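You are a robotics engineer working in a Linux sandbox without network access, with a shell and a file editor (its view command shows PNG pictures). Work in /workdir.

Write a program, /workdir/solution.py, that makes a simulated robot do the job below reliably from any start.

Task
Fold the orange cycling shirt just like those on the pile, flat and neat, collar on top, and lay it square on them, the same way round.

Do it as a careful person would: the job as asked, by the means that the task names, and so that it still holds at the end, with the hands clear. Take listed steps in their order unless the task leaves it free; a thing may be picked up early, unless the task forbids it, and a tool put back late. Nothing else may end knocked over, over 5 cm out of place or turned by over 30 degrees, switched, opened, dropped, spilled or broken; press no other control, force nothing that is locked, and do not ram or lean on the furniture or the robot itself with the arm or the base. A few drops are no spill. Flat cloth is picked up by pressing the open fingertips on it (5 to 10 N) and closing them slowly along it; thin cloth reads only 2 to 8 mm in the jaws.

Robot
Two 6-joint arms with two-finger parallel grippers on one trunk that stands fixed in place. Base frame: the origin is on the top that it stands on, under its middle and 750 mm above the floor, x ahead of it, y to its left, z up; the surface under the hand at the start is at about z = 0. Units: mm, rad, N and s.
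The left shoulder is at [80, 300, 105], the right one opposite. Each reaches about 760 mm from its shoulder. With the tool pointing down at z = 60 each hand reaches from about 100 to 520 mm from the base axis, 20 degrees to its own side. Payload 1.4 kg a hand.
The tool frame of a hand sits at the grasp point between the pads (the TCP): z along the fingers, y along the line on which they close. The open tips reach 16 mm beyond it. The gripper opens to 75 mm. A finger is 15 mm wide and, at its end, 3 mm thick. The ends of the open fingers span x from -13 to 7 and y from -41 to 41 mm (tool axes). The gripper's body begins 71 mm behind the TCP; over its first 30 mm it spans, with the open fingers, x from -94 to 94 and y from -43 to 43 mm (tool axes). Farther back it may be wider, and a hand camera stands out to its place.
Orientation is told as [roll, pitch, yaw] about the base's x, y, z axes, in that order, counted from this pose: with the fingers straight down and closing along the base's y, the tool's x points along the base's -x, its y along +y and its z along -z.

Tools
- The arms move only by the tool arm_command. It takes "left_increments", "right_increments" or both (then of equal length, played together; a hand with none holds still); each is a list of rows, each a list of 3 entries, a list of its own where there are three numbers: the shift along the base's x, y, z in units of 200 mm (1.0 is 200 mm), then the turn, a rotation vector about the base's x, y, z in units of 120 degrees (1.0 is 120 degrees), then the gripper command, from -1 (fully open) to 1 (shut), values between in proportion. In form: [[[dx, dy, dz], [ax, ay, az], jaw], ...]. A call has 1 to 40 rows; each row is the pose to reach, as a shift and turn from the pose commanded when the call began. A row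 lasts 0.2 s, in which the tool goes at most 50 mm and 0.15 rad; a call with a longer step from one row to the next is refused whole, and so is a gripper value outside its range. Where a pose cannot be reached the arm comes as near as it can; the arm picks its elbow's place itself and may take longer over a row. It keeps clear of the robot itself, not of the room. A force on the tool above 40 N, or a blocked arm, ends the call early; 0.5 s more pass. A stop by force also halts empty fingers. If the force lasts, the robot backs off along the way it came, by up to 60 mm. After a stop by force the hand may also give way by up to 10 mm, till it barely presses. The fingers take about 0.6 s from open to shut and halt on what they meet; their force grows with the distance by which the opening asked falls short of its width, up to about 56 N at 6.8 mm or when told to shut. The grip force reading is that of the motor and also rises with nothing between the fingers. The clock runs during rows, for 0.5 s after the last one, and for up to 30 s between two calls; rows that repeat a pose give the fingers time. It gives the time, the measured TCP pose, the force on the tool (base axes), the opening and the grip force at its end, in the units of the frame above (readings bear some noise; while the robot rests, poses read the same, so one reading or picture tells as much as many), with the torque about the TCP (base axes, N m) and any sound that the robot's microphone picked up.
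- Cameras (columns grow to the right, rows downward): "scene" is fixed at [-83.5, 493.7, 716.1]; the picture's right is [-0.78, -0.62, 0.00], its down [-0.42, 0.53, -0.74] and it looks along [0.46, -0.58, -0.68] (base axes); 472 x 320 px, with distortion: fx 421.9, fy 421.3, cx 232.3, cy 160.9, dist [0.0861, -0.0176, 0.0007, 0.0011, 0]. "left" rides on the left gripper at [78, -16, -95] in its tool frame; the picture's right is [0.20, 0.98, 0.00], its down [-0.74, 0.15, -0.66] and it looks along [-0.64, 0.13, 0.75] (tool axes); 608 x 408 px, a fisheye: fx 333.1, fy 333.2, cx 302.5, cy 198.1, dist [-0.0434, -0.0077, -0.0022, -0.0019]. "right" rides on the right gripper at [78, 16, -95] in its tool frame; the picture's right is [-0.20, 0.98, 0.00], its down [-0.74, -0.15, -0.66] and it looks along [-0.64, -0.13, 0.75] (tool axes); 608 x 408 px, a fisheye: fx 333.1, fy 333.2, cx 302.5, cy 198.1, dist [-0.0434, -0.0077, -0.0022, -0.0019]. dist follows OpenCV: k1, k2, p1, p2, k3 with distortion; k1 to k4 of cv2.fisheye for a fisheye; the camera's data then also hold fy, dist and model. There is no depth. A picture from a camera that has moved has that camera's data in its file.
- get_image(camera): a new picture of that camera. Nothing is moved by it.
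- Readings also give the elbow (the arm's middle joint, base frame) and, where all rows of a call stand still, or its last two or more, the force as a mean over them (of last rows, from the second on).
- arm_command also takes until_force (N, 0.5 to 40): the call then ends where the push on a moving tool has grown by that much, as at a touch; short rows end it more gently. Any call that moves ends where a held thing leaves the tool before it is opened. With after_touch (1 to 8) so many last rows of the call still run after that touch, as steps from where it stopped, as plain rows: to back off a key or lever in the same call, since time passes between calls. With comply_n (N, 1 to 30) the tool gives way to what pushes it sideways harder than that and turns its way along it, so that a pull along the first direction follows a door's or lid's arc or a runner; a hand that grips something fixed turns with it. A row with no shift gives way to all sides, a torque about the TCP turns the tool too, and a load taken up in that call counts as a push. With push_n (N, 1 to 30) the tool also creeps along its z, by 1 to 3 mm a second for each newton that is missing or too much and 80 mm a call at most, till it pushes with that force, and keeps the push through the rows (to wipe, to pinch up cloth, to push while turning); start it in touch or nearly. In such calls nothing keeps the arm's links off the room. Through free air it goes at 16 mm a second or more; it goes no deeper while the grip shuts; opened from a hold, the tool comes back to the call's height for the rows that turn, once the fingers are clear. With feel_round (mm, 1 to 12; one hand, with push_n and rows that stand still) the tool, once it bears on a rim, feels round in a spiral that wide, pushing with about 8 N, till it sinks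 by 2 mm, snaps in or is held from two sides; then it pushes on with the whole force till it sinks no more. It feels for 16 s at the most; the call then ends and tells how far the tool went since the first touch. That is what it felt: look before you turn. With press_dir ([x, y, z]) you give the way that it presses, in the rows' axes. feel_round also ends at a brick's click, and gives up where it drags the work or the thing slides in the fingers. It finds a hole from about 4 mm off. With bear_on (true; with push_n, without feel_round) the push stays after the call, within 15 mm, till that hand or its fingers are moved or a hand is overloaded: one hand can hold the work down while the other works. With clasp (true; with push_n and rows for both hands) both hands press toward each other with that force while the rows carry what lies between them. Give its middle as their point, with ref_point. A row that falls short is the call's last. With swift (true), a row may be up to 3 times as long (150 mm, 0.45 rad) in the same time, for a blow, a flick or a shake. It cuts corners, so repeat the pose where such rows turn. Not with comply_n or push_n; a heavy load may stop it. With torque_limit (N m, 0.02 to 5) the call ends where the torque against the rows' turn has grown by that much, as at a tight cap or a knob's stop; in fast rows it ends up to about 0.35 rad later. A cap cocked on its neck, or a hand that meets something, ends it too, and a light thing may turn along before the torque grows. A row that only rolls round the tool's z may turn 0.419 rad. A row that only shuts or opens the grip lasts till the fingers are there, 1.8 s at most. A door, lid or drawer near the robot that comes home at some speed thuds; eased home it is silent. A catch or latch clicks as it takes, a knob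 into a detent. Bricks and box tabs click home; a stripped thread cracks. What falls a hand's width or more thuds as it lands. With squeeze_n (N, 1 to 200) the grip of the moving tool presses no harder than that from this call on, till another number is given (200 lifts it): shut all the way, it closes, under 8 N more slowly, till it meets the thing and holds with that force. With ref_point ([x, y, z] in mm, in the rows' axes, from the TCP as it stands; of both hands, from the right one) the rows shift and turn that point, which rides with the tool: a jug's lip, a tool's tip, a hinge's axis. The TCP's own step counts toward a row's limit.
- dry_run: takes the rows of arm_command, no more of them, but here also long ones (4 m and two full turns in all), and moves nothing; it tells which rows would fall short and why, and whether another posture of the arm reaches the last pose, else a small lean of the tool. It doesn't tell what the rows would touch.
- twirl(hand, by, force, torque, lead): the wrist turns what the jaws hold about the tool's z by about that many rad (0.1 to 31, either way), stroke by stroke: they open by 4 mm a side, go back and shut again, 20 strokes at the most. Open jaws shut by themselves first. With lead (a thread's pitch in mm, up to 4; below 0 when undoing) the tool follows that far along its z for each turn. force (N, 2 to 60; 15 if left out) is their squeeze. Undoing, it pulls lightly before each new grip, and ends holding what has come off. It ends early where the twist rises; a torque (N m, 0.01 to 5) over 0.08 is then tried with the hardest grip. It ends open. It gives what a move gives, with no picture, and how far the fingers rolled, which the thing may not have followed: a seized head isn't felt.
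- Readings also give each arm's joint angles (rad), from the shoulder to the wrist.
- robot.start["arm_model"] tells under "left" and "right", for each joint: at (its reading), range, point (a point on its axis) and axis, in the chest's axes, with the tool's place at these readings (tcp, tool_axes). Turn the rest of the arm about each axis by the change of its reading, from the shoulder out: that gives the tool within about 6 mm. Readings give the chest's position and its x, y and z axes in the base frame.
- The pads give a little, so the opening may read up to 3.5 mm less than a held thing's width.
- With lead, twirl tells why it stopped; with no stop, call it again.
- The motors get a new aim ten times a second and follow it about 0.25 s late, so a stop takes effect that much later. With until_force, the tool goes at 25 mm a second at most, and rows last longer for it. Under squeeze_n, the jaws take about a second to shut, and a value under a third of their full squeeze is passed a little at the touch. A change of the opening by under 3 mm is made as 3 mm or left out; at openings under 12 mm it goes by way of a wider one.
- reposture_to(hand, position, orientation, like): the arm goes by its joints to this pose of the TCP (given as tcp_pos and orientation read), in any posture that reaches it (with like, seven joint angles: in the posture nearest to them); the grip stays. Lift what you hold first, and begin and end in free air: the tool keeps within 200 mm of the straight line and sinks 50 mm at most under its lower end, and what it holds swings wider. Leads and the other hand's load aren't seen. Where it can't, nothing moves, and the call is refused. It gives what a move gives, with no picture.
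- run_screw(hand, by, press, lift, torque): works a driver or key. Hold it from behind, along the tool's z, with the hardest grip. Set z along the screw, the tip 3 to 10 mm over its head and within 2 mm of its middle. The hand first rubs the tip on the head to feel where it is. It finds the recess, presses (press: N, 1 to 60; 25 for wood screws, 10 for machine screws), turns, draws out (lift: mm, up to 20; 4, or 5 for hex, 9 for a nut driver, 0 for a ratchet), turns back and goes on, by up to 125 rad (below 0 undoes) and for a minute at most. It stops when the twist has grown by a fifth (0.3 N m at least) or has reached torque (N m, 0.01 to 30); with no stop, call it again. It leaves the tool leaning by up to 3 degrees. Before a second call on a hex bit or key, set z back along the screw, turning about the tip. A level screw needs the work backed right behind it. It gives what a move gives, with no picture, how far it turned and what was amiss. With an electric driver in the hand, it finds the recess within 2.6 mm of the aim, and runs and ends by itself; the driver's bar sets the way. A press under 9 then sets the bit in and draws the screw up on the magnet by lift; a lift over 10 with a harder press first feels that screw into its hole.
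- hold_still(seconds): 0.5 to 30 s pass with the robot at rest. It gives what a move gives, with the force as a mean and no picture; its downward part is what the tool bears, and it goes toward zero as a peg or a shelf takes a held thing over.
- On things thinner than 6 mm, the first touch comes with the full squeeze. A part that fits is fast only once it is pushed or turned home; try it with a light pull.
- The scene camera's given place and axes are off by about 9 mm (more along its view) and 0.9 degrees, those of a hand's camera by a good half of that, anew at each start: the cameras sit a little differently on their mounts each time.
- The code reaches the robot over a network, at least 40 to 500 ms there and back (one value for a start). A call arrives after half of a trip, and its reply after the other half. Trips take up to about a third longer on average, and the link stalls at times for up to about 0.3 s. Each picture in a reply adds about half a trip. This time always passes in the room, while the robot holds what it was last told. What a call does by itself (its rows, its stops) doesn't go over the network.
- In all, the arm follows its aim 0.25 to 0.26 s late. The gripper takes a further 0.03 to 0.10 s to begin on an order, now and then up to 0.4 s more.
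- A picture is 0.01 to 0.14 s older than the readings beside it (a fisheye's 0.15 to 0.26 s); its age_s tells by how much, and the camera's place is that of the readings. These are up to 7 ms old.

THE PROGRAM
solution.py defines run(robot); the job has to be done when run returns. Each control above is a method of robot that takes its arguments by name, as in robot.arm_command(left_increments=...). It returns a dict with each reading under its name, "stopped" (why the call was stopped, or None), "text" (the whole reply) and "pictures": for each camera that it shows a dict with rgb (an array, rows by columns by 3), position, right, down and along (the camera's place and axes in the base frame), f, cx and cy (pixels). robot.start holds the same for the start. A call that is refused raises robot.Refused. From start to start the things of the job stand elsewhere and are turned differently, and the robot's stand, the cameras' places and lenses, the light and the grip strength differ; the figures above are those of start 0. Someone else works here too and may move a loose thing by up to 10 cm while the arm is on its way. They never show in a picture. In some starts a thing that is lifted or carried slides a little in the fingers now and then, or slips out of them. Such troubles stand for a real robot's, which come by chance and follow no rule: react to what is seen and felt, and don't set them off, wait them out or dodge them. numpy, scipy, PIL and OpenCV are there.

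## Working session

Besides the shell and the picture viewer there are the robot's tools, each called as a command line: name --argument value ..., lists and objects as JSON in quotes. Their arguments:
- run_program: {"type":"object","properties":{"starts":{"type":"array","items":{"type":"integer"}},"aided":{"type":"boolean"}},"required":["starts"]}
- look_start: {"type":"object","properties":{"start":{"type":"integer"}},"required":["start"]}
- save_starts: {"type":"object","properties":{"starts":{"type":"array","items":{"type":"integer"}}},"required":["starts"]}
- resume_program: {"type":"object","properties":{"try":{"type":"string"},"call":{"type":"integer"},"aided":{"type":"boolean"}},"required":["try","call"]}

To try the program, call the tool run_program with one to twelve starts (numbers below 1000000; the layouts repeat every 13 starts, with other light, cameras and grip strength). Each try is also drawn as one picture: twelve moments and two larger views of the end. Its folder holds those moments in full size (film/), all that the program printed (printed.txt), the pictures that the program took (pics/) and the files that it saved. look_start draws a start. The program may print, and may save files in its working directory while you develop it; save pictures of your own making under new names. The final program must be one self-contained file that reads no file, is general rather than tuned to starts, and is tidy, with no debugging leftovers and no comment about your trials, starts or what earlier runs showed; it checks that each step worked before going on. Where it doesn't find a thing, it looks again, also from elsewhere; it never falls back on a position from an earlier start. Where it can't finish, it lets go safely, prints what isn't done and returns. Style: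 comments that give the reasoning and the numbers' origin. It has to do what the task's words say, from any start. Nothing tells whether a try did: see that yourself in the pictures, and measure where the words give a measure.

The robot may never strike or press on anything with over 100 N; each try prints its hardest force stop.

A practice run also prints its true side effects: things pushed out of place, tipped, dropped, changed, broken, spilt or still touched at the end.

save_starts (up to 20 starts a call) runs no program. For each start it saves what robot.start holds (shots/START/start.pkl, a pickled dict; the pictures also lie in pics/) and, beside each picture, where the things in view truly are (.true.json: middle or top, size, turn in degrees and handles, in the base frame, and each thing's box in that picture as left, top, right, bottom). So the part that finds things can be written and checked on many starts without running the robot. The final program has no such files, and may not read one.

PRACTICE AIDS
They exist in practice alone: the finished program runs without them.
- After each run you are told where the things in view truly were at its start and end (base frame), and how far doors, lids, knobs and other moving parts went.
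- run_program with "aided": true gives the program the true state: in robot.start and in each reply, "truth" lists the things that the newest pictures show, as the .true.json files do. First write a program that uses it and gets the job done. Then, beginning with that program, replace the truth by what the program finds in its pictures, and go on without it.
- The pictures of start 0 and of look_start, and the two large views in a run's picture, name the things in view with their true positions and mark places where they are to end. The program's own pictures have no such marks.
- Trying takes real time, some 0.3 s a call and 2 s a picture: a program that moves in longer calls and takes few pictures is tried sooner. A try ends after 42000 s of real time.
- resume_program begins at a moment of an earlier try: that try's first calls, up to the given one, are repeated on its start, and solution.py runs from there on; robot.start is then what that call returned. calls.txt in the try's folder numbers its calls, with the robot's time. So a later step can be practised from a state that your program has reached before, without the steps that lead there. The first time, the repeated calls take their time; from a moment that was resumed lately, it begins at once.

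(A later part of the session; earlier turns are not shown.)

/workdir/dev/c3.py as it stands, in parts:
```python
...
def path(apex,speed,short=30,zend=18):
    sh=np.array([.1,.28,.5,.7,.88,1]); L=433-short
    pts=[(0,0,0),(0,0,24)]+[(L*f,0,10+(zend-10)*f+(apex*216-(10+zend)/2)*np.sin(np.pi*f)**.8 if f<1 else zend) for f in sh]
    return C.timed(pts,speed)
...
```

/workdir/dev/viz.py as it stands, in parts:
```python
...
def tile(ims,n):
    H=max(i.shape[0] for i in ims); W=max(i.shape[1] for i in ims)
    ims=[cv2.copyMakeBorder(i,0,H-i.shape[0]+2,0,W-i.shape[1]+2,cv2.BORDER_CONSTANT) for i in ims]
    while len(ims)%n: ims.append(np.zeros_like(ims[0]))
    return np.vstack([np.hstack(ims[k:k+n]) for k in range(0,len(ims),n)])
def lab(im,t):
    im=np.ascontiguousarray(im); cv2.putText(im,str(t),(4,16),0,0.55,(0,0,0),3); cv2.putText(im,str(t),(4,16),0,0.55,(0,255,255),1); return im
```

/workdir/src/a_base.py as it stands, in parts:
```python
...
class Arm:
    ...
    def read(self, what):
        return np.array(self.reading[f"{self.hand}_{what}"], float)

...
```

View /workdir/dev/m.png

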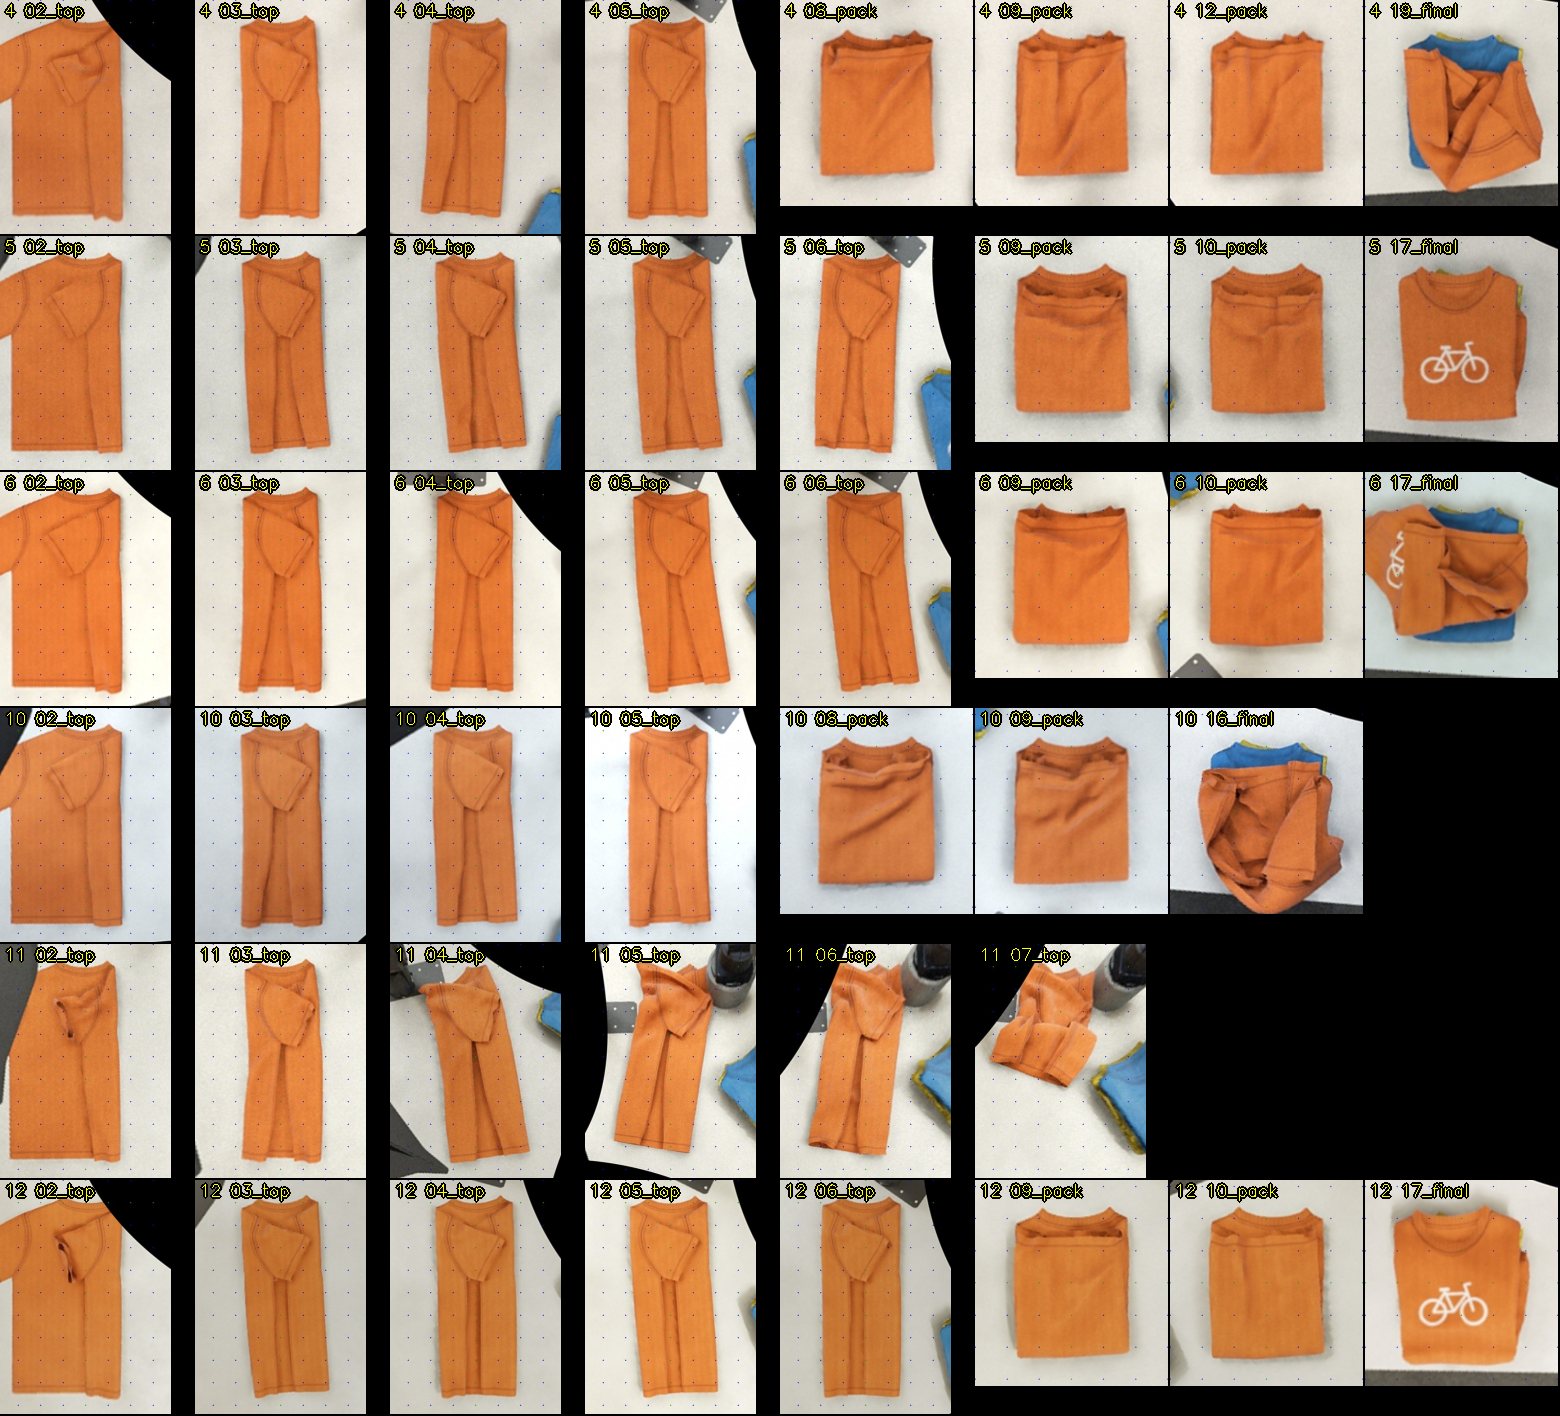

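View /workdir/runs/017_start12/film.png

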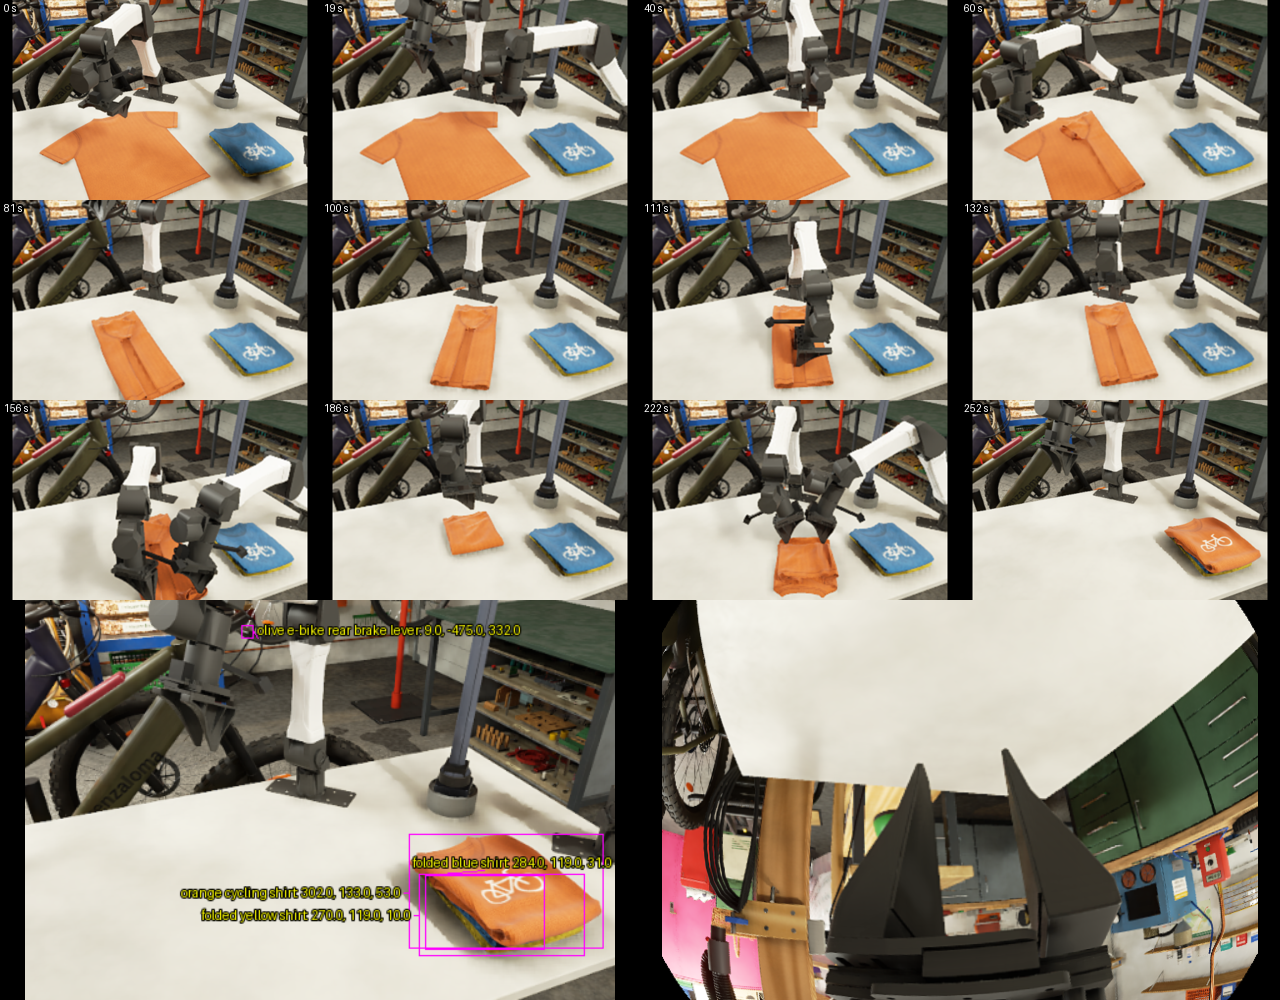

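```bash
cd /workdir; cat dev/mont.py; ls runs/017_start12 runs/017_start12/film; python3 dev/mont.py 017 5,8,12 lay_pinchedl,lay_pinchedr,lay_apexl,lay_apexr,lay_laidl,lay_laidr 0.52 6; grep -n -A75 "== lay" runs/017_start12/log.txt | cut -c1-220
```

```text
exec(open('/workdir/dev/viz.py').read())
# usage: mont.py run starts(comma) pattern(comma) scale [cols]
run=sys.argv[1]; starts=sys.argv[2].split(','); pats=sys.argv[3].split(','); sc=float(sys.argv[4])
rows=[]
for s in starts:
    fs=sorted(f for p in pats for f in glob.glob(f'/workdir/runs/{run}_start{s}/v*{p}.jpg'))
    rows.append([lab(cv2.resize(cv2.imread(f),None,fx=sc,fy=sc,interpolation=cv2.INTER_AREA),s+' '+os.path.basename(f)[1:-4]) for f in fs])
if len(sys.argv)>5: n=int(sys.argv[5]); ims=sum(rows,[])
else:
    n=max(map(len,rows)); b=np.zeros((10,10,3),np.uint8); ims=sum([r+[b]*(n-len(r)) for r in rows],[])
m=tile(ims,n); cv2.imwrite('/workdir/dev/m.png',m); print(m.shape)
runs/017_start12:
calls.txt
film
film.png
log.txt
moves.pkl
pics
printed.txt
solution.py
v01_table.jpg
v02_top.jpg
v03_top.jpg
v04_top.jpg
v05_top.jpg
v06_top.jpg
v07_fold_in_half_laidl.jpg
v08_fold_in_half_laidr.jpg
v09_pack.jpg
v10_pack.jpg
v11_lay_pinchedl.jpg
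v12_lay_pinchedr.jpg
v13_lay_apexl.jpg
v14_lay_apexr.jpg
v15_lay_laidl.jpg
v16_lay_laidr.jpg
v17_final.jpg
views.pkl

runs/017_start12/film:
00_0s.png
01_19s.png
02_40s.png
03_60s.png
04_81s.png
05_100s.png
06_111s.png
07_132s.png
08_156s.png
09_186s.png
10_222s.png
11_252s.png
(642, 1908, 3)
177:== lay
178-CORNERS [105.13  64.17 109.86 -61.72]
179-  PLANDETAIL [324. -82.   2.] [ 378. -196.    2.] sep 126 gap 39 9 8 -21/  7 cam 0.9  21/  7 cam-0.9 [ 1.   0.6  1.5  0.7  1.6 -0.2] [ 0.2  0.2  2.   0.9  1.2 -1.8]
180-  PLANDETAIL [326. -79.  58.] [ 382. -197.   58.] sep 130 gap 35 9 8 -23/  3 cam 0.9  16/  7 cam-1.0 [ 1.   0.5  1.4  0.8  1.6 -0.2] [ 0.3  0.2  1.9  1.1  1.3 -1.8]
181-  PLANDETAIL [345. -70. 159.] [ 401. -187.  159.] sep 130 gap 55 9 8 -30/  4 cam 0.9  13/ 15 cam-1.0 [ 0.9  0.4  1.2  1.   1.5 -0.2] [ 0.3  0.1  1.5  1.3  1.3 -1.7]
182-  PLANDETAIL [378. -55. 272.] [ 433. -172.  272.] sep 130 gap 93 11 11 -41/  8 cam 0.7  12/ 28 cam-1.0 [ 0.9  0.4  0.8  1.2  1.5 -0.3] [ 0.3  0.1  1.1  1.4  1.3 -1.7]
183-  PLANDETAIL [301. -11. 272.] [ 370. -121.  272.] sep 130 gap 74 9 9 -31/  1 cam 0.9  14/ 26 cam-1.0 [ 0.9  0.3  0.8  1.5  1.5 -0.1] [ 0.5  0.   1.2  1.5  1.3 -1.6]
184-  PLANDETAIL [222.  33. 272.] [305. -67. 272.] sep 130 gap 70 9 9 -28/ -4 cam 0.9  18/ 24 cam-1.0 [1.  0.  1.2 1.5 1.6 0.1] [ 0.7 -0.   1.3  1.5  1.3 -1.6]
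185-  PLANDETAIL [146.  75. 272.] [241. -14. 272.] sep 130 gap 77 9 9 -28/-12 cam 0.9  21/ 22 cam-0.9 [ 1.1 -0.3  1.4  1.5  1.5  0.4] [ 1.  -0.   1.2  1.5  1.3 -1.5]
186-  PLANDETAIL [161.  90. 239.] [256.   1. 239.] sep 130 gap 45 9 9 -23/ -5 cam 0.9  18/ 17 cam-1.0 [ 1.1 -0.3  1.5  1.5  1.6  0.4] [ 1.   0.1  1.2  1.5  1.3 -1.4]
187-  PLANDETAIL [197. 129. 194.] [292.  40. 194.] sep 130 gap 35 9 8 -19/  2 cam 0.9  20/ 13 cam-0.9 [ 0.9 -0.3  1.7  1.4  1.7  0.2] [ 0.9  0.3  1.1  1.4  1.2 -1.5]
188-  PLANDETAIL [226. 160. 157.] [321.  71. 157.] sep 130 gap 35 9 8 -15/  3 cam 1.0  24/ 12 cam-0.9 [ 0.7 -0.3  1.9  1.3  1.6  0. ] [ 0.9  0.5  1.   1.4  1.2 -1.5]
189-  PLANDETAIL [255. 191. 117.] [350. 102. 117.] sep 130 gap 35 9 8 -15/  4 cam 1.0  23/ 12 cam-0.9 [ 0.6 -0.3  2.   1.1  1.6 -0.2] [ 0.9  0.7  0.9  1.3  1.2 -1.5]
190-  PLANDETAIL [277. 214.  84.] [372. 125.  84.] sep 130 gap 35 9 9 -15/  4 cam 1.0  22/ 12 cam-0.9 [ 0.4 -0.3  2.2  1.   1.5 -0.3] [ 0.9  0.8  0.8  1.3  1.2 -1.5]
191-  PLANDETAIL [292. 230.  54.] [386. 141.  54.] sep 130 gap 35 9 9 -15/  2 cam 1.0  21/ 14 cam-0.9 [ 0.3 -0.2  2.2  0.9  1.5 -0.4] [ 0.9  0.9  0.8  1.2  1.2 -1.5]
192-PLAN lr 15.7
193- t=209.2 r n=11 tip [ 379. -198.  111.] err [ 1. -2. -1.] lean 22 hd -155 F [ 1.5 -0.3  0.6] gap 43.8 q [ 0.2  0.1  1.7  1.2  1.2 -1.8] sw  
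194- t=211.6 l n=7 tip [319. -79. 110.] err [-4.  3. -2.] lean 28 hd 26 F [-1.3  1.2 -0.3] gap 44.4 q [ 1.   0.4  1.4  0.9  1.6 -0.2] sw  
195- t=212.9 l n=2 tip [322. -82.  62.] err [-2.  0.  5.] lean 24 hd 26 F [ 0.7 -3.4  1.2] gap 44.4 q [ 1.   0.5  1.4  0.8  1.6 -0.2]   
196- t=212.9 r n=2 tip [ 381. -197.   62.] err [ 3. -0.  5.] lean 21 hd -155 F [ 1.  -0.4  0.7] gap 43.8 q [ 0.2  0.2  1.8  1.1  1.2 -1.8]   
197-INPLACE left 112 [-0.28 -6.21] 1.3
198-INPLACE right 61 [-2.36  5.97] 0.68
199- t=215.6 l n=1 tip [325. -87.  38.] err [0. 2. 4.] lean 25 hd 26 F [-0.4 -0.4  1.3] gap 44.4 q [ 1.   0.5  1.5  0.7  1.6 -0.2]   
200- t=215.6 r n=1 tip [ 374. -189.   37.] err [1. 1. 3.] lean 24 hd -155 F [2.7 0.4 0.8] gap 43.8 q [ 0.2  0.2  1.9  1.   1.2 -1.8]   
201- t=217.2 l n=3 tip [327. -91.  14.] err [ 2. -1. 12.] lean 25 hd 26 F [-2.4  3.8  1.8] gap 44.4 q [ 1.   0.6  1.5  0.6  1.6 -0.1]   
202- t=217.2 r n=3 tip [ 376. -188.   11.] err [4. 1. 9.] lean 25 hd -155 F [-1.6  0.4  4.4] gap 43.8 q [ 0.2  0.2  2.   0.9  1.1 -1.8]   
203- t=221.7 l n=17 tip [329. -88.  13.] err [ 24. -27.  40.] lean 24 hd 26 F [ 2.4 -0.9  9.8] gap 6.6 q [ 1.   0.6  1.5  0.7  1.6 -0.2]   
204- t=221.7 r n=17 tip [ 380. -186.   12.] err [24. 15. 23.] lean 25 hd -154 F [ 1.2  0.9 10.7] gap 6.3 q [ 0.2  0.2  2.   0.9  1.1 -1.8]   
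205- t=223.7 l n=5 tip [329. -87.  22.] err [ 4.  1. -3.] lean 24 hd 26 F [-0.2  1.7 -0.6] gap 6.3 q [ 1.   0.6  1.5  0.7  1.6 -0.2]   
206- t=223.7 r n=5 tip [ 374. -186.   22.] err [ 1.  4. -4.] lean 25 hd -155 F [ 2.4 -0.3 -1.1] gap 5.9 q [ 0.2  0.2  1.9  1.   1.1 -1.8]   
207-GAP lay 6.3 5.9
208- t=228.2 l n=11 tip [380. -60. 269.] err [ 2. -3. -3.] lean 43 hd 26 F [ 2.3 -4.8  2.8] gap 6.3 q [ 0.9  0.4  0.8  1.2  1.5 -0.3]   
209- t=228.2 r n=11 tip [ 426. -166.  271.] err [-5.  2. -1.] lean 31 hd -154 F [-4.2 -0.8 -4.1] gap 5.9 q [ 0.3  0.1  1.1  1.4  1.3 -1.7]   
210- t=232.2 l n=15 tip [153.  69. 275.] err [ 5. -5.  2.] lean 32 hd 45 F [ 1.  -1.9  2. ] gap 5.9 q [ 1.1 -0.3  1.4  1.4  1.6  0.4]   
211- t=232.2 r n=15 tip [236. -13. 270.] err [-4.  1. -2.] lean 31 hd -133 F [-0.3 -0.3 -0.5] gap 5.9 q [ 1.  -0.   1.3  1.5  1.2 -1.4]   
212- t=239.0 l n=22 tip [293. 222.  64.] err [ 1. -7. 10.] lean 18 hd 46 F [-4.2 -0.9  5.7] gap 6.3 q [ 0.3 -0.2  2.2  0.9  1.5 -0.4]   
213- t=239.0 r n=22 tip [381. 137.  65.] err [-5. -4. 11.] lean 26 hd -134 F [2.5 1.3 4.2] gap 5.9 q [ 0.9  0.9  0.8  1.2  1.2 -1.5]   
214- t=242.6 l n=5 tip [310. 251.  63.] err [-3. -1. -5.] lean 16 hd 47 F [ 0.2 -0.3 -2.1] gap 34.3 q [ 0.2 -0.2  2.2  0.9  1.5 -0.5]   
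215- t=242.6 r n=5 tip [404. 162.  71.] err [-4. -2.  3.] lean 31 hd -133 F [0.2 0.7 1.2] gap 33.6 q [ 0.9  0.9  0.8  1.1  1.2 -1.5]   
216- t=244.2 l n=2 tip [300. 264. 115.] err [-2.  0. -5.] lean 19 hd 48 F [-0.5 -0.4 -0.3] gap 34.3 q [ 0.2 -0.3  2.1  1.1  1.5 -0.6]   
217- t=244.2 r n=2 tip [417. 154. 109.] err [ -3.   1. -11.] lean 33 hd -132 F [4.3 4.5 1. ] gap 33.6 q [ 0.9  0.8  0.7  1.1  1.2 -1.5]   
218- t=246.8 r n=8 tip [ 354. -358.  221.] err [3. 3. 1.] lean 26 hd 78 F [0.2 0.  0.8] gap 33.6 q [-0.2 -0.1  1.5  1.3  1.6  0. ] sw  
219- t=249.4 l n=8 tip [342. 151. 445.] err [-4.  1.  0.] lean 54 hd -167 F [-1.3  0.4 -4.9] gap 0.0 q [ 0.2 -0.2  1.   1.4  1.3  1.9] sw  
220-PACKET left [285. 126.] 49.3 245.0 199.0
221-MISFIT [ 2. -7. 17. 18.] [-19. -15.  -7.   4.  17.   5.] [ 4.54 -0.88] 0.04
222- t=252.3 l n=6 tip [322. 440. 222.] err [ 1. -2.  3.] lean 26 hd 119 F [-1.2 -0.2  0.9] gap 0.0 q [-0.5 -0.1  1.5  1.3  1.6  0. ] sw  
223-real 4841
```

View /workdir/dev/m.png

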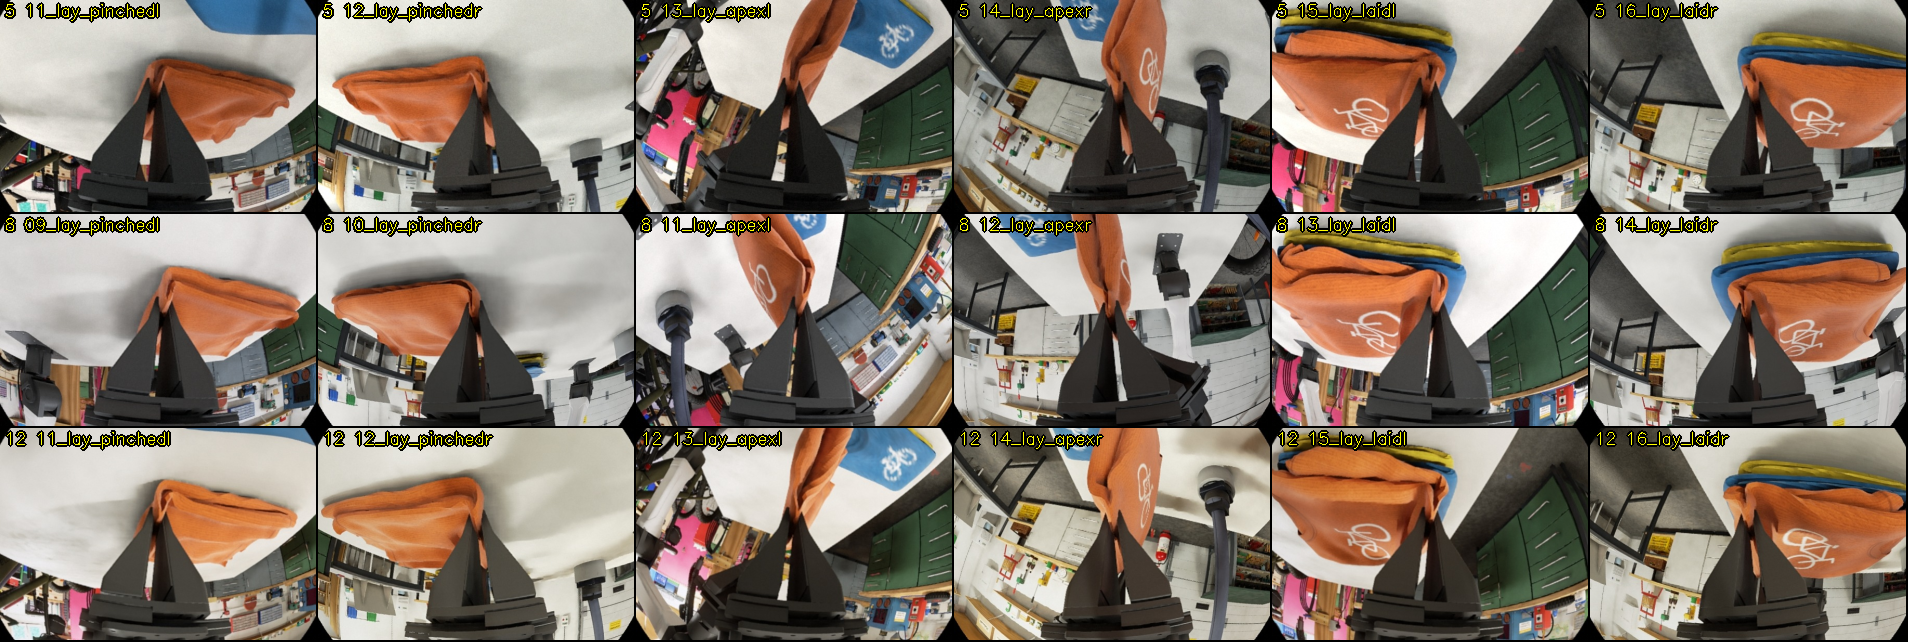

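```bash
cd /workdir; cat > dev/firstfinal.py <<'EOF'
exec(open('/workdir/dev/viz.py').read())
# usage: firstfinal.py run:start,... scale cols [index]
ims=[]; idx=int(sys.argv[4]) if len(sys.argv)>4 else 0
for rs in sys.argv[1].split(','):
    r,s=rs.split(':'); fs=sorted(glob.glob(f'/workdir/runs/{r}_start{s}/v*final.jpg'))
    if not fs: continue
    im=cv2.imread(fs[idx]); 
    c=lambda u,v:(int((v+150)/.7),int((u+160)/.7))
    cv2.rectangle(im,c(-114.5,-94.5),c(114.5,94.5),(0,255,0),1)
    ims.append(lab(cv2.resize(im,None,fx=float(sys.argv[2]),fy=float(sys.argv[2]),interpolation=cv2.INTER_AREA),rs))
m=tile(ims,int(sys.argv[3])); cv2.imwrite('/workdir/dev/m.png',m); print(m.shape)
EOF
python3 dev/firstfinal.py 016:0,016:1,016:2,016:3,016:8,016:9,017:5,017:8,017:12,017:2,017:1 1 4; grep -l tuck_in old/*/* | head; grep -h VARIANT runs/016_start{0,1,2,3,8,9}/log.txt; grep -h -m1 "^P = " -A3 old/src16/d_job.py
```

```text
(1380, 1724, 3)
old/src10/d_job.py
old/src10/hooks.py
old/src12/hooks.py
old/src13/hooks.py
old/src15/hooks.py
VARIANT {}
VARIANT {'hem_across': True, 'stop': True}
VARIANT {'hem_short': 36}
VARIANT {'fold_inset': 26, 'stop': True}
VARIANT {'lay_back': 28}
VARIANT {'hem_inset': 26, 'fold_inset': 14, 'stop': True}
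P = dict(vh=76, wide=8, apex=0.58, bulge=15, swing=(0.15, 0.4, 0.65, 0.88), sleeve_iron=20, push=10, slide_push=8, strip_press=250,
         hem_apex=0.5, hem_open=30, hem_in=17, hem_inset=19, hem_short=42, hem_z=18, hem_iron=12, hem_step=35, hem_across=False,
         fold_open=44, fold_in=8, fold_inset=19, tilt=0.13, lay_slope=0.85, lay_back=10, lay_short=33, drop=12, lay_iron=16, lay_step=18,
         spread=2, relay=True, stop=False)
```

View /workdir/dev/m.png

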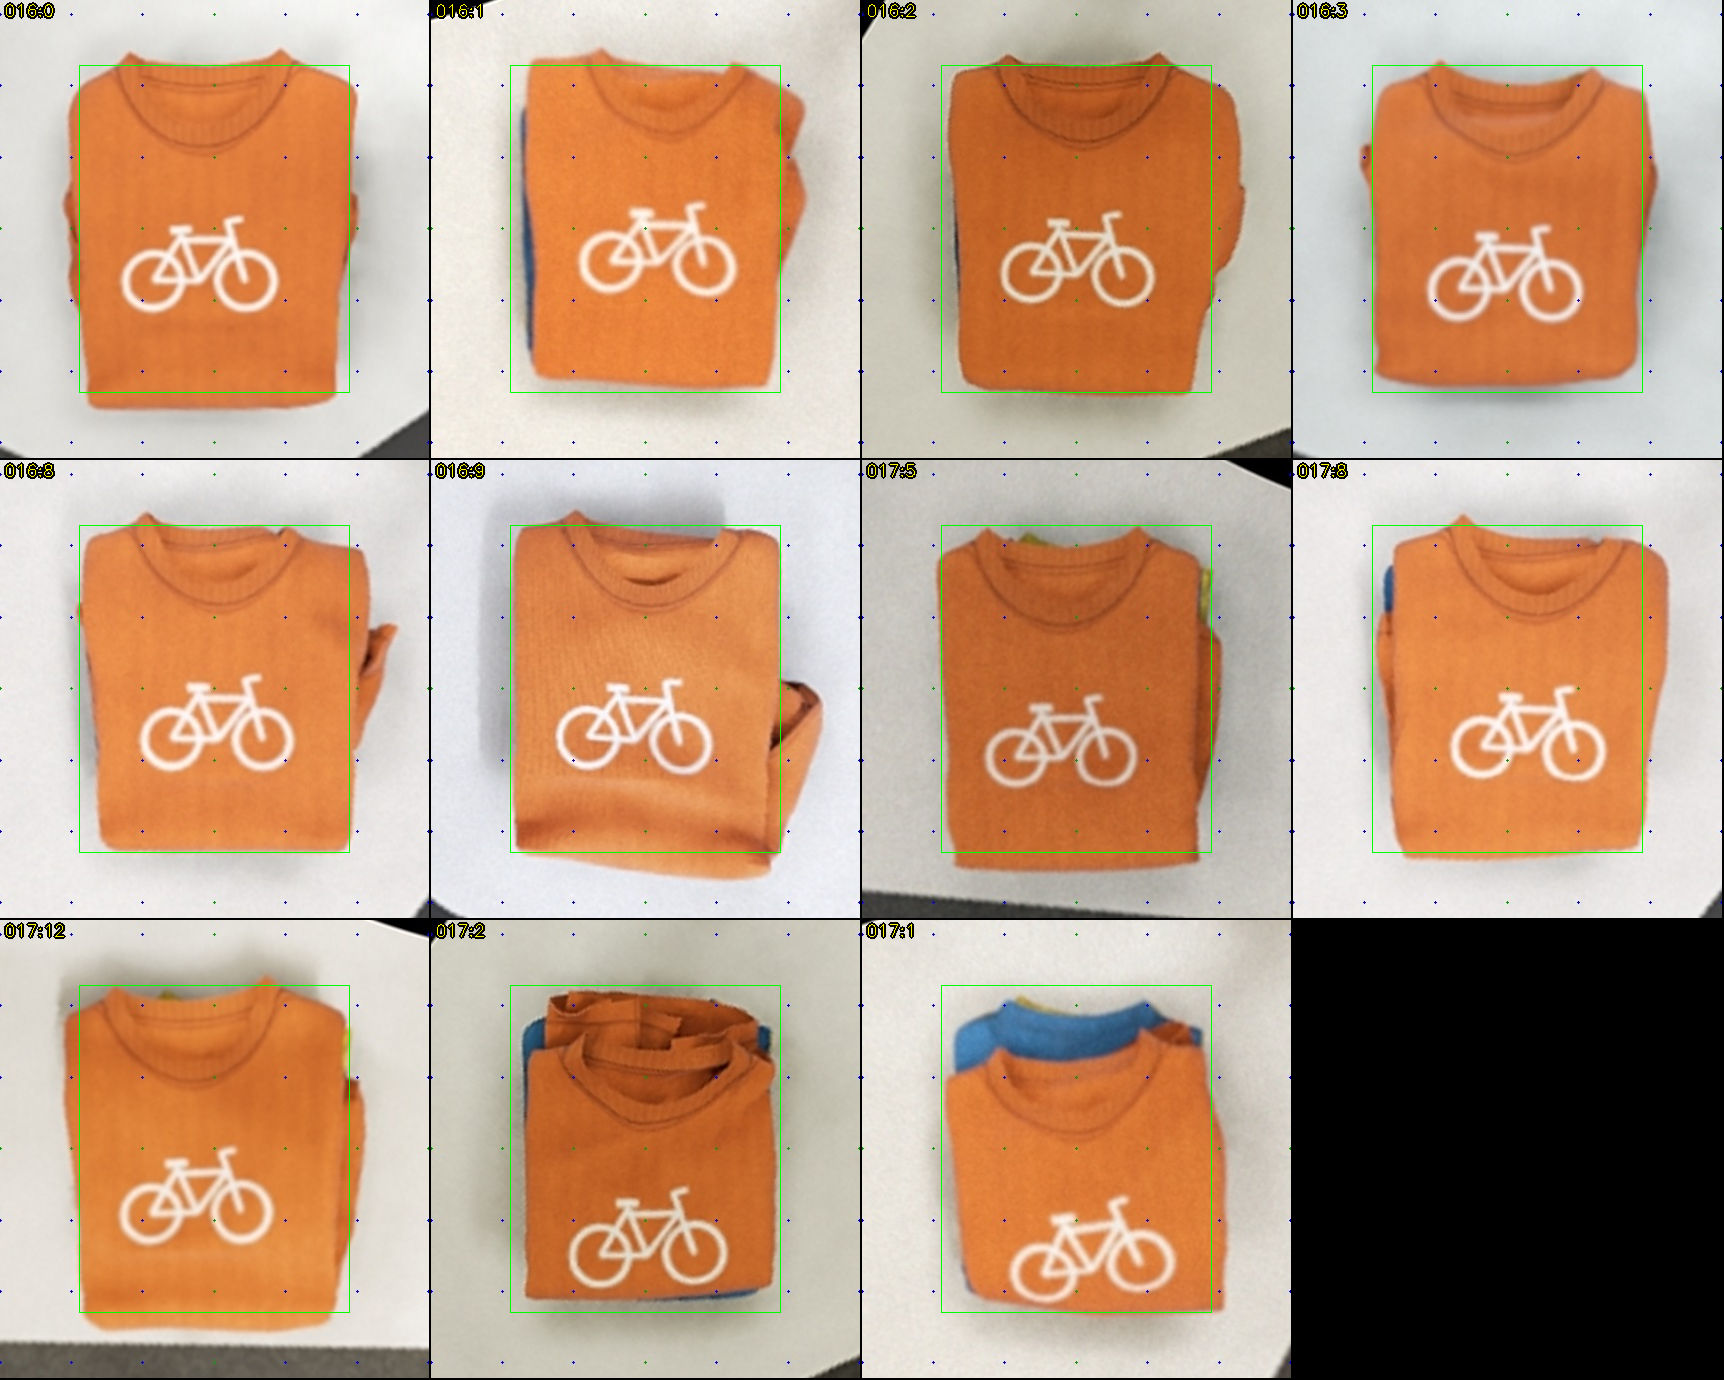

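View /workdir/runs/017_start12/film/10_222s.png

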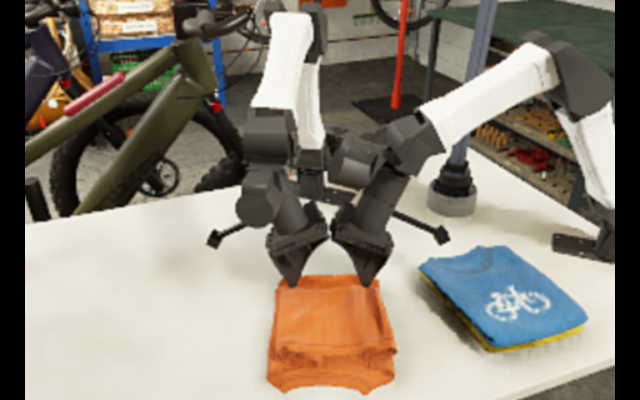

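```bash
cd /workdir; cat > dev/crop.py <<'EOF'
exec(open('/workdir/dev/viz.py').read())
# usage: crop.py run starts patterns x0,y0,x1,y1 scale cols
run=sys.argv[1]; x0,y0,x1,y1=map(int,sys.argv[4].split(',')); sc=float(sys.argv[5]); ims=[]
for s in sys.argv[2].split(','):
    for f in sorted(f for p in sys.argv[3].split(',') for f in glob.glob(f'/workdir/runs/{run}_start{s}/v*{p}.jpg')):
        ims.append(lab(cv2.resize(cv2.imread(f)[y0:y1,x0:x1],None,fx=sc,fy=sc,interpolation=cv2.INTER_CUBIC),s+' '+os.path.basename(f)[1:-4]))
m=tile(ims,int(sys.argv[6])); cv2.imwrite('/workdir/dev/m.png',m); print(m.shape)
EOF
python3 dev/crop.py 017 0,1,2,3,7,6,10,4 lay_pinchedl,lay_pinchedr 170,60,440,260 1.7 4; for s in 0 1 2 3 7 6 10 4; do echo $s $(grep -A40 -m1 "== lay" runs/017_start$s/log.txt | grep -E "CORNERS|INPLACE|GAP" | cut -c1-60); done
```

```text
(1710, 1844, 3)
0 CORNERS [ 90.19 71.31 102.4 -67.57] INPLACE left 103 [-0.93 -1.74] 1.2 INPLACE right 98 [-2.4 -0.73] 1.39 GAP lay 2.6 2.6
1 CORNERS [ 98.03 70.27 96.5 -72.2 ] INPLACE left 120 [-0.98 -2.33] 0.87 INPLACE right 112 [-6.42 -0.62] 1.05 GAP lay 2.2 1.7
2 CORNERS [ 94.29 67.04 90.13 -69.76] INPLACE left 62 [-2.35 -0.16] 0.68 INPLACE right 65 [-4.07 0.11] 1.01 GAP lay 3.2 3.6
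3 CORNERS [ 97.93 70.09 101.6 -71.92] INPLACE left 89 [ 1.54 -3.72] 1.0 INPLACE right 59 [0.4 0.73] 1.3 GAP lay 3.6 3.0
7 CORNERS [ 96.74 64.17 100.63 -66.59] INPLACE left 121 [-0.66 0.44] 1.39 INPLACE right 97 [ 3.32 -0.75] 0.96 GAP lay 3.9 4.0
6 CORNERS [ 95.52 69.43 97.75 -69.65] INPLACE left 78 [ 4.14 -6.78] 1.16 INPLACE right 108 [-6.6 -2.69] 1.27 GAP lay 1.8 3.3
10 CORNERS [ 96.38 68.78 100.83 -70.54] INPLACE left 71 [-0.41 -0.25] 1.33 INPLACE right 108 [-8.02 -1.93] 1.27 GAP lay 2.2 2.5
4 CORNERS [ 96.52 66.75 103.63 -66.78] INPLACE left 68 [-0.45 -3.09] 1.0 INPLACE right 121 [-4.5 -1.4] 1.24 GAP lay 0.8 2.7
```

View /workdir/dev/m.png

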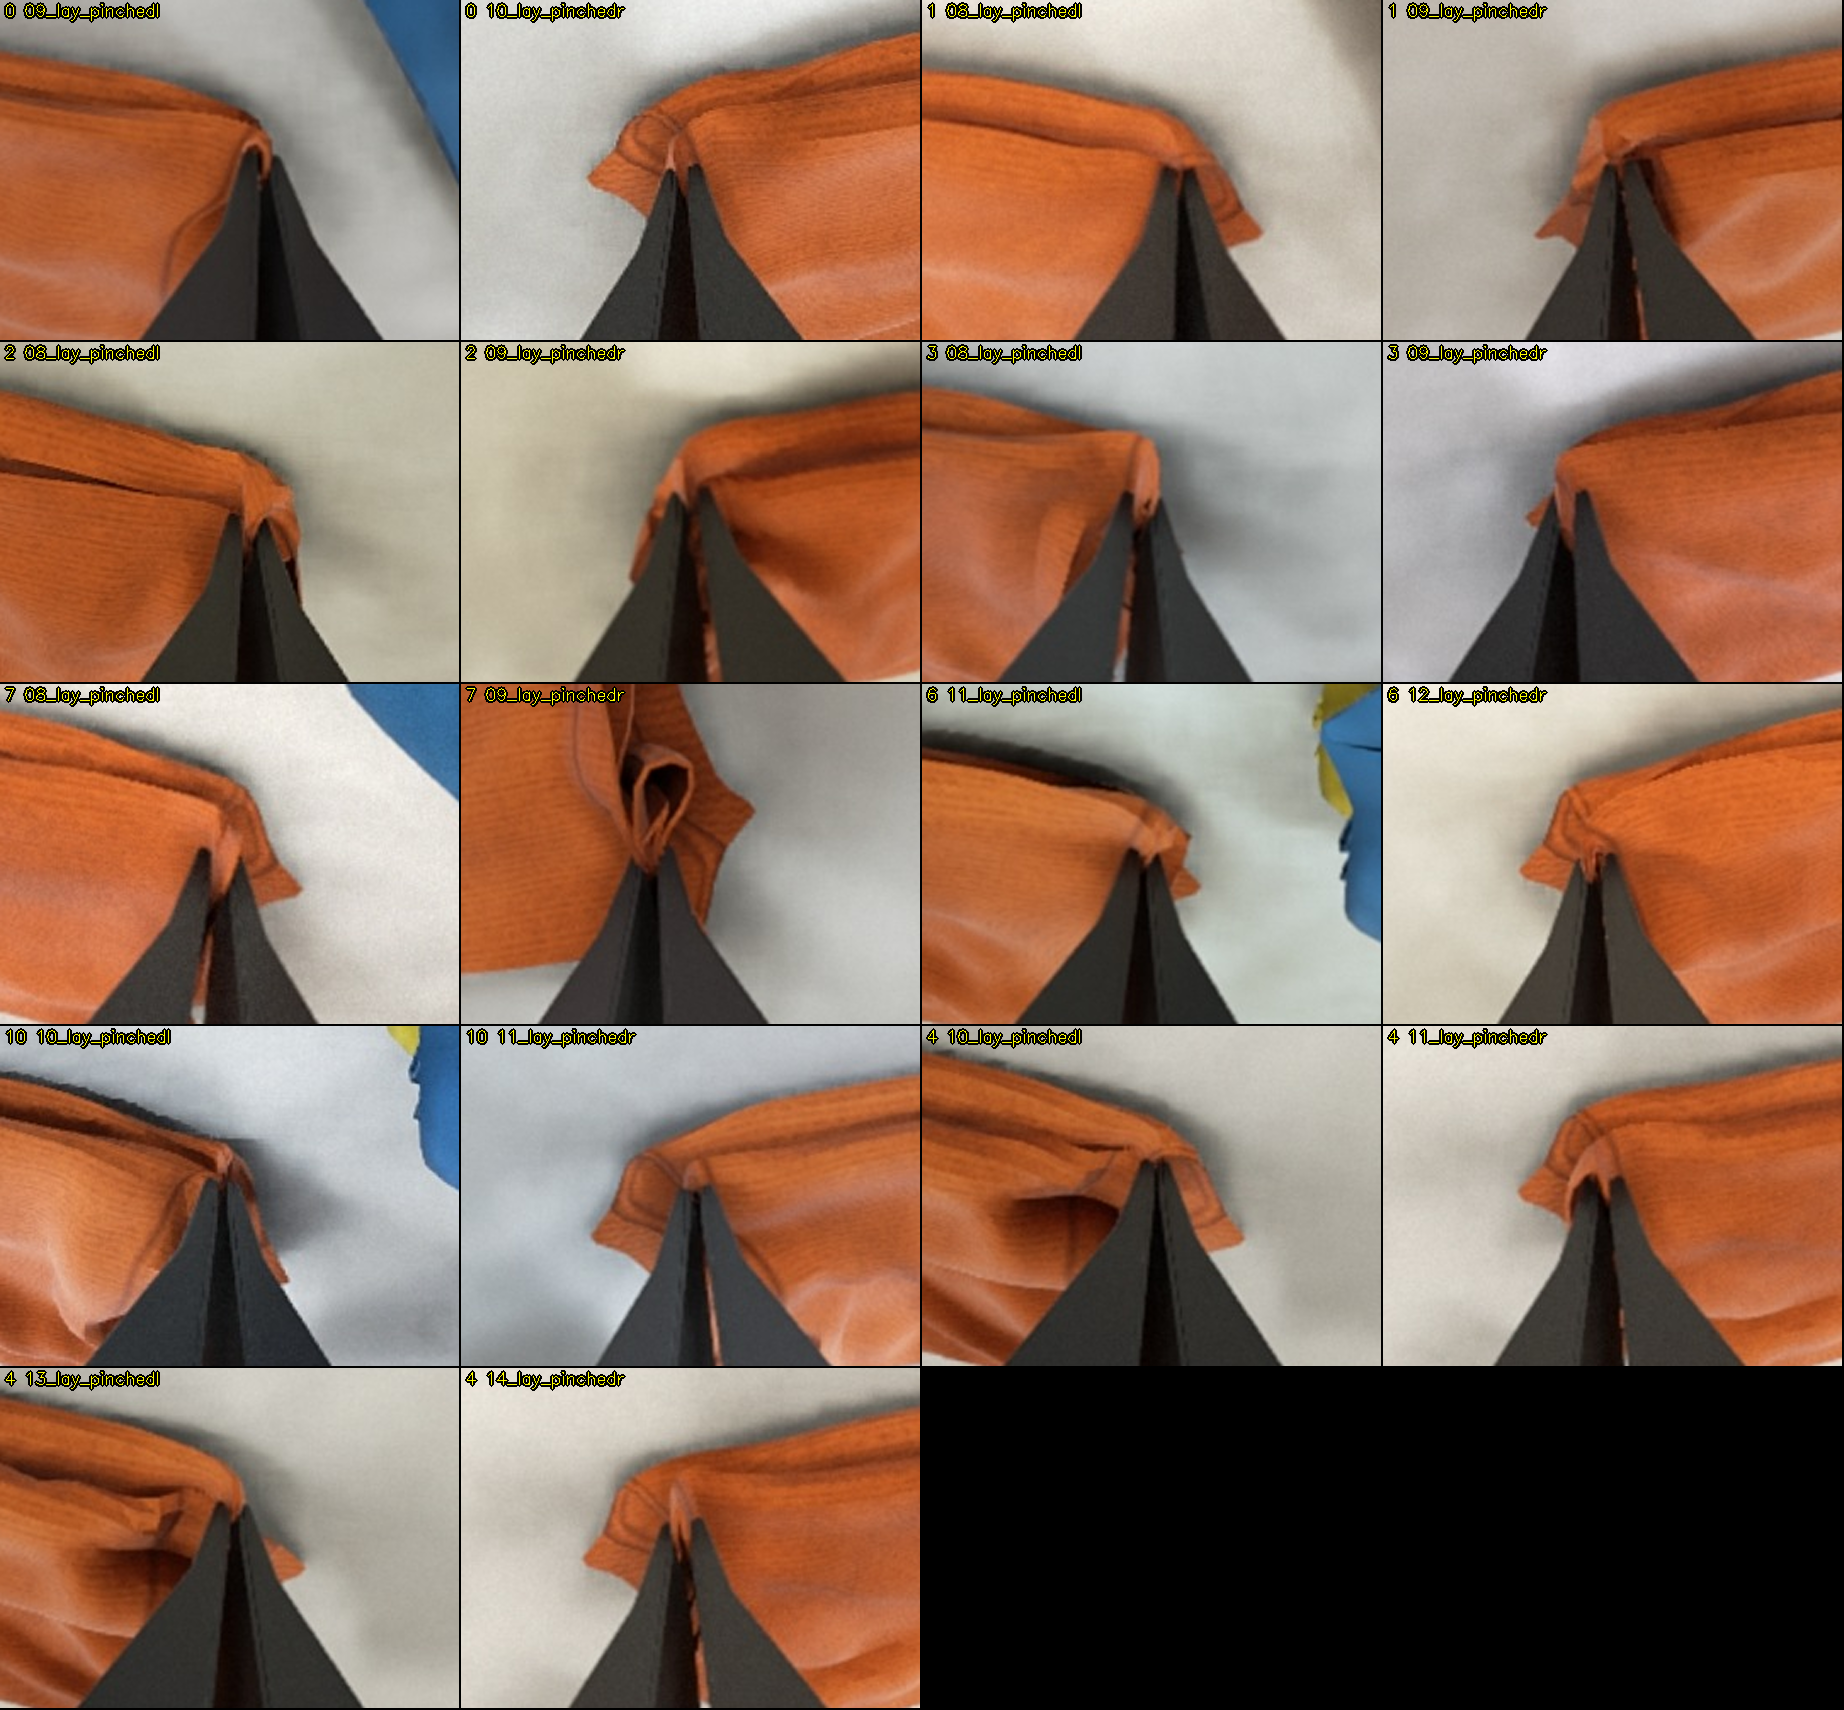

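```bash
cd /workdir; grep -n -A32 "def tuck_in" old/src10/d_job.py; grep -l "tuck_in" runs/*/log.txt | head -20; ls runs | cut -c1-3 | sort | uniq -c
```

```text
320:    def tuck_in(self, outline):
321-        """Turns in a corner that has flopped back out of the strip. Tells whether there was one."""
322-        for side in (1, -1):
323-            tip, edge = self.sticking_out(outline, side)
324-            if side * (tip[1] - edge) > 16:
325-                distance = np.linalg.norm(outline - tip, axis=1)
326-                inward = unit(outline[(distance > 20) & (distance < 35)].mean(0) - tip)
327-                held = tip + 16 * inward
328-                self.turn_over(held, inward, np.array([held[0], 2 * edge - held[1] - side * 35]))
329-                return True
330-        return False
331-
332-    def slide(self, start, goal, z, push, swings=(0,), kink=0):
333-        """Slides what lies under the frame `start` to `goal` with two fingertips pressed on it."""
334-        shares, ways = np.linspace(0, 1, 7), []
335-        for swing in wrap(goal.angle - start.angle) + np.array(swings):
336-            frames = [start.between(goal, min(1, (1.5 if abs(swing) > 2 else 1) * s), swing * s) for s in shares]
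337-            if kink:
338-                sideways = np.sign(goal.local(start.origin)[1])
339-                frames += [frames[-1].moved([0, -sideways * kink]), frames[-1].moved([0, sideways * kink])]
340-            if abs(swing) < 3.9:
341-                for first in (0, np.pi / 4, np.pi / 2, -np.pi / 4) if not kink else (0,):
342-                    ways.append([aim_at(f.origin, z, f.angle + first) for f in frames])
343-        ways = self.one_hand(ways, 9)
344-        (arm, way), = ways.items()
345-        hover({arm: way[0]}, 74)
346-        higher = set_down({arm: way[0]})
347-        steps = [shifted({arm: q}, higher, True) for q in way]
348-        move(through(*(pressing(step, push) for step in steps[:1] + steps)), 16, touching=True)
349-        note("laid", arm)
350-        # The soft wrist trails its aim; making up for that at the end brings the load to its goal.
351-        if not kink:
352-            tip, tool = arm.tip()
runs/010_start0/log.txt
runs/010_start1/log.txt
runs/010_start10/log.txt
runs/010_start11/log.txt
runs/010_start12/log.txt
runs/010_start2/log.txt
runs/010_start3/log.txt
runs/010_start4/log.txt
runs/010_start5/log.txt
runs/010_start6/log.txt
runs/010_start7/log.txt
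runs/010_start8/log.txt
      1 002
      1 003
      6 004
      6 005
     12 006
     12 007
      6 008
      6 009
     12 010
      9 011
     12 012
     12 013
      2 014
     12 015
     12 016
     12 017
```

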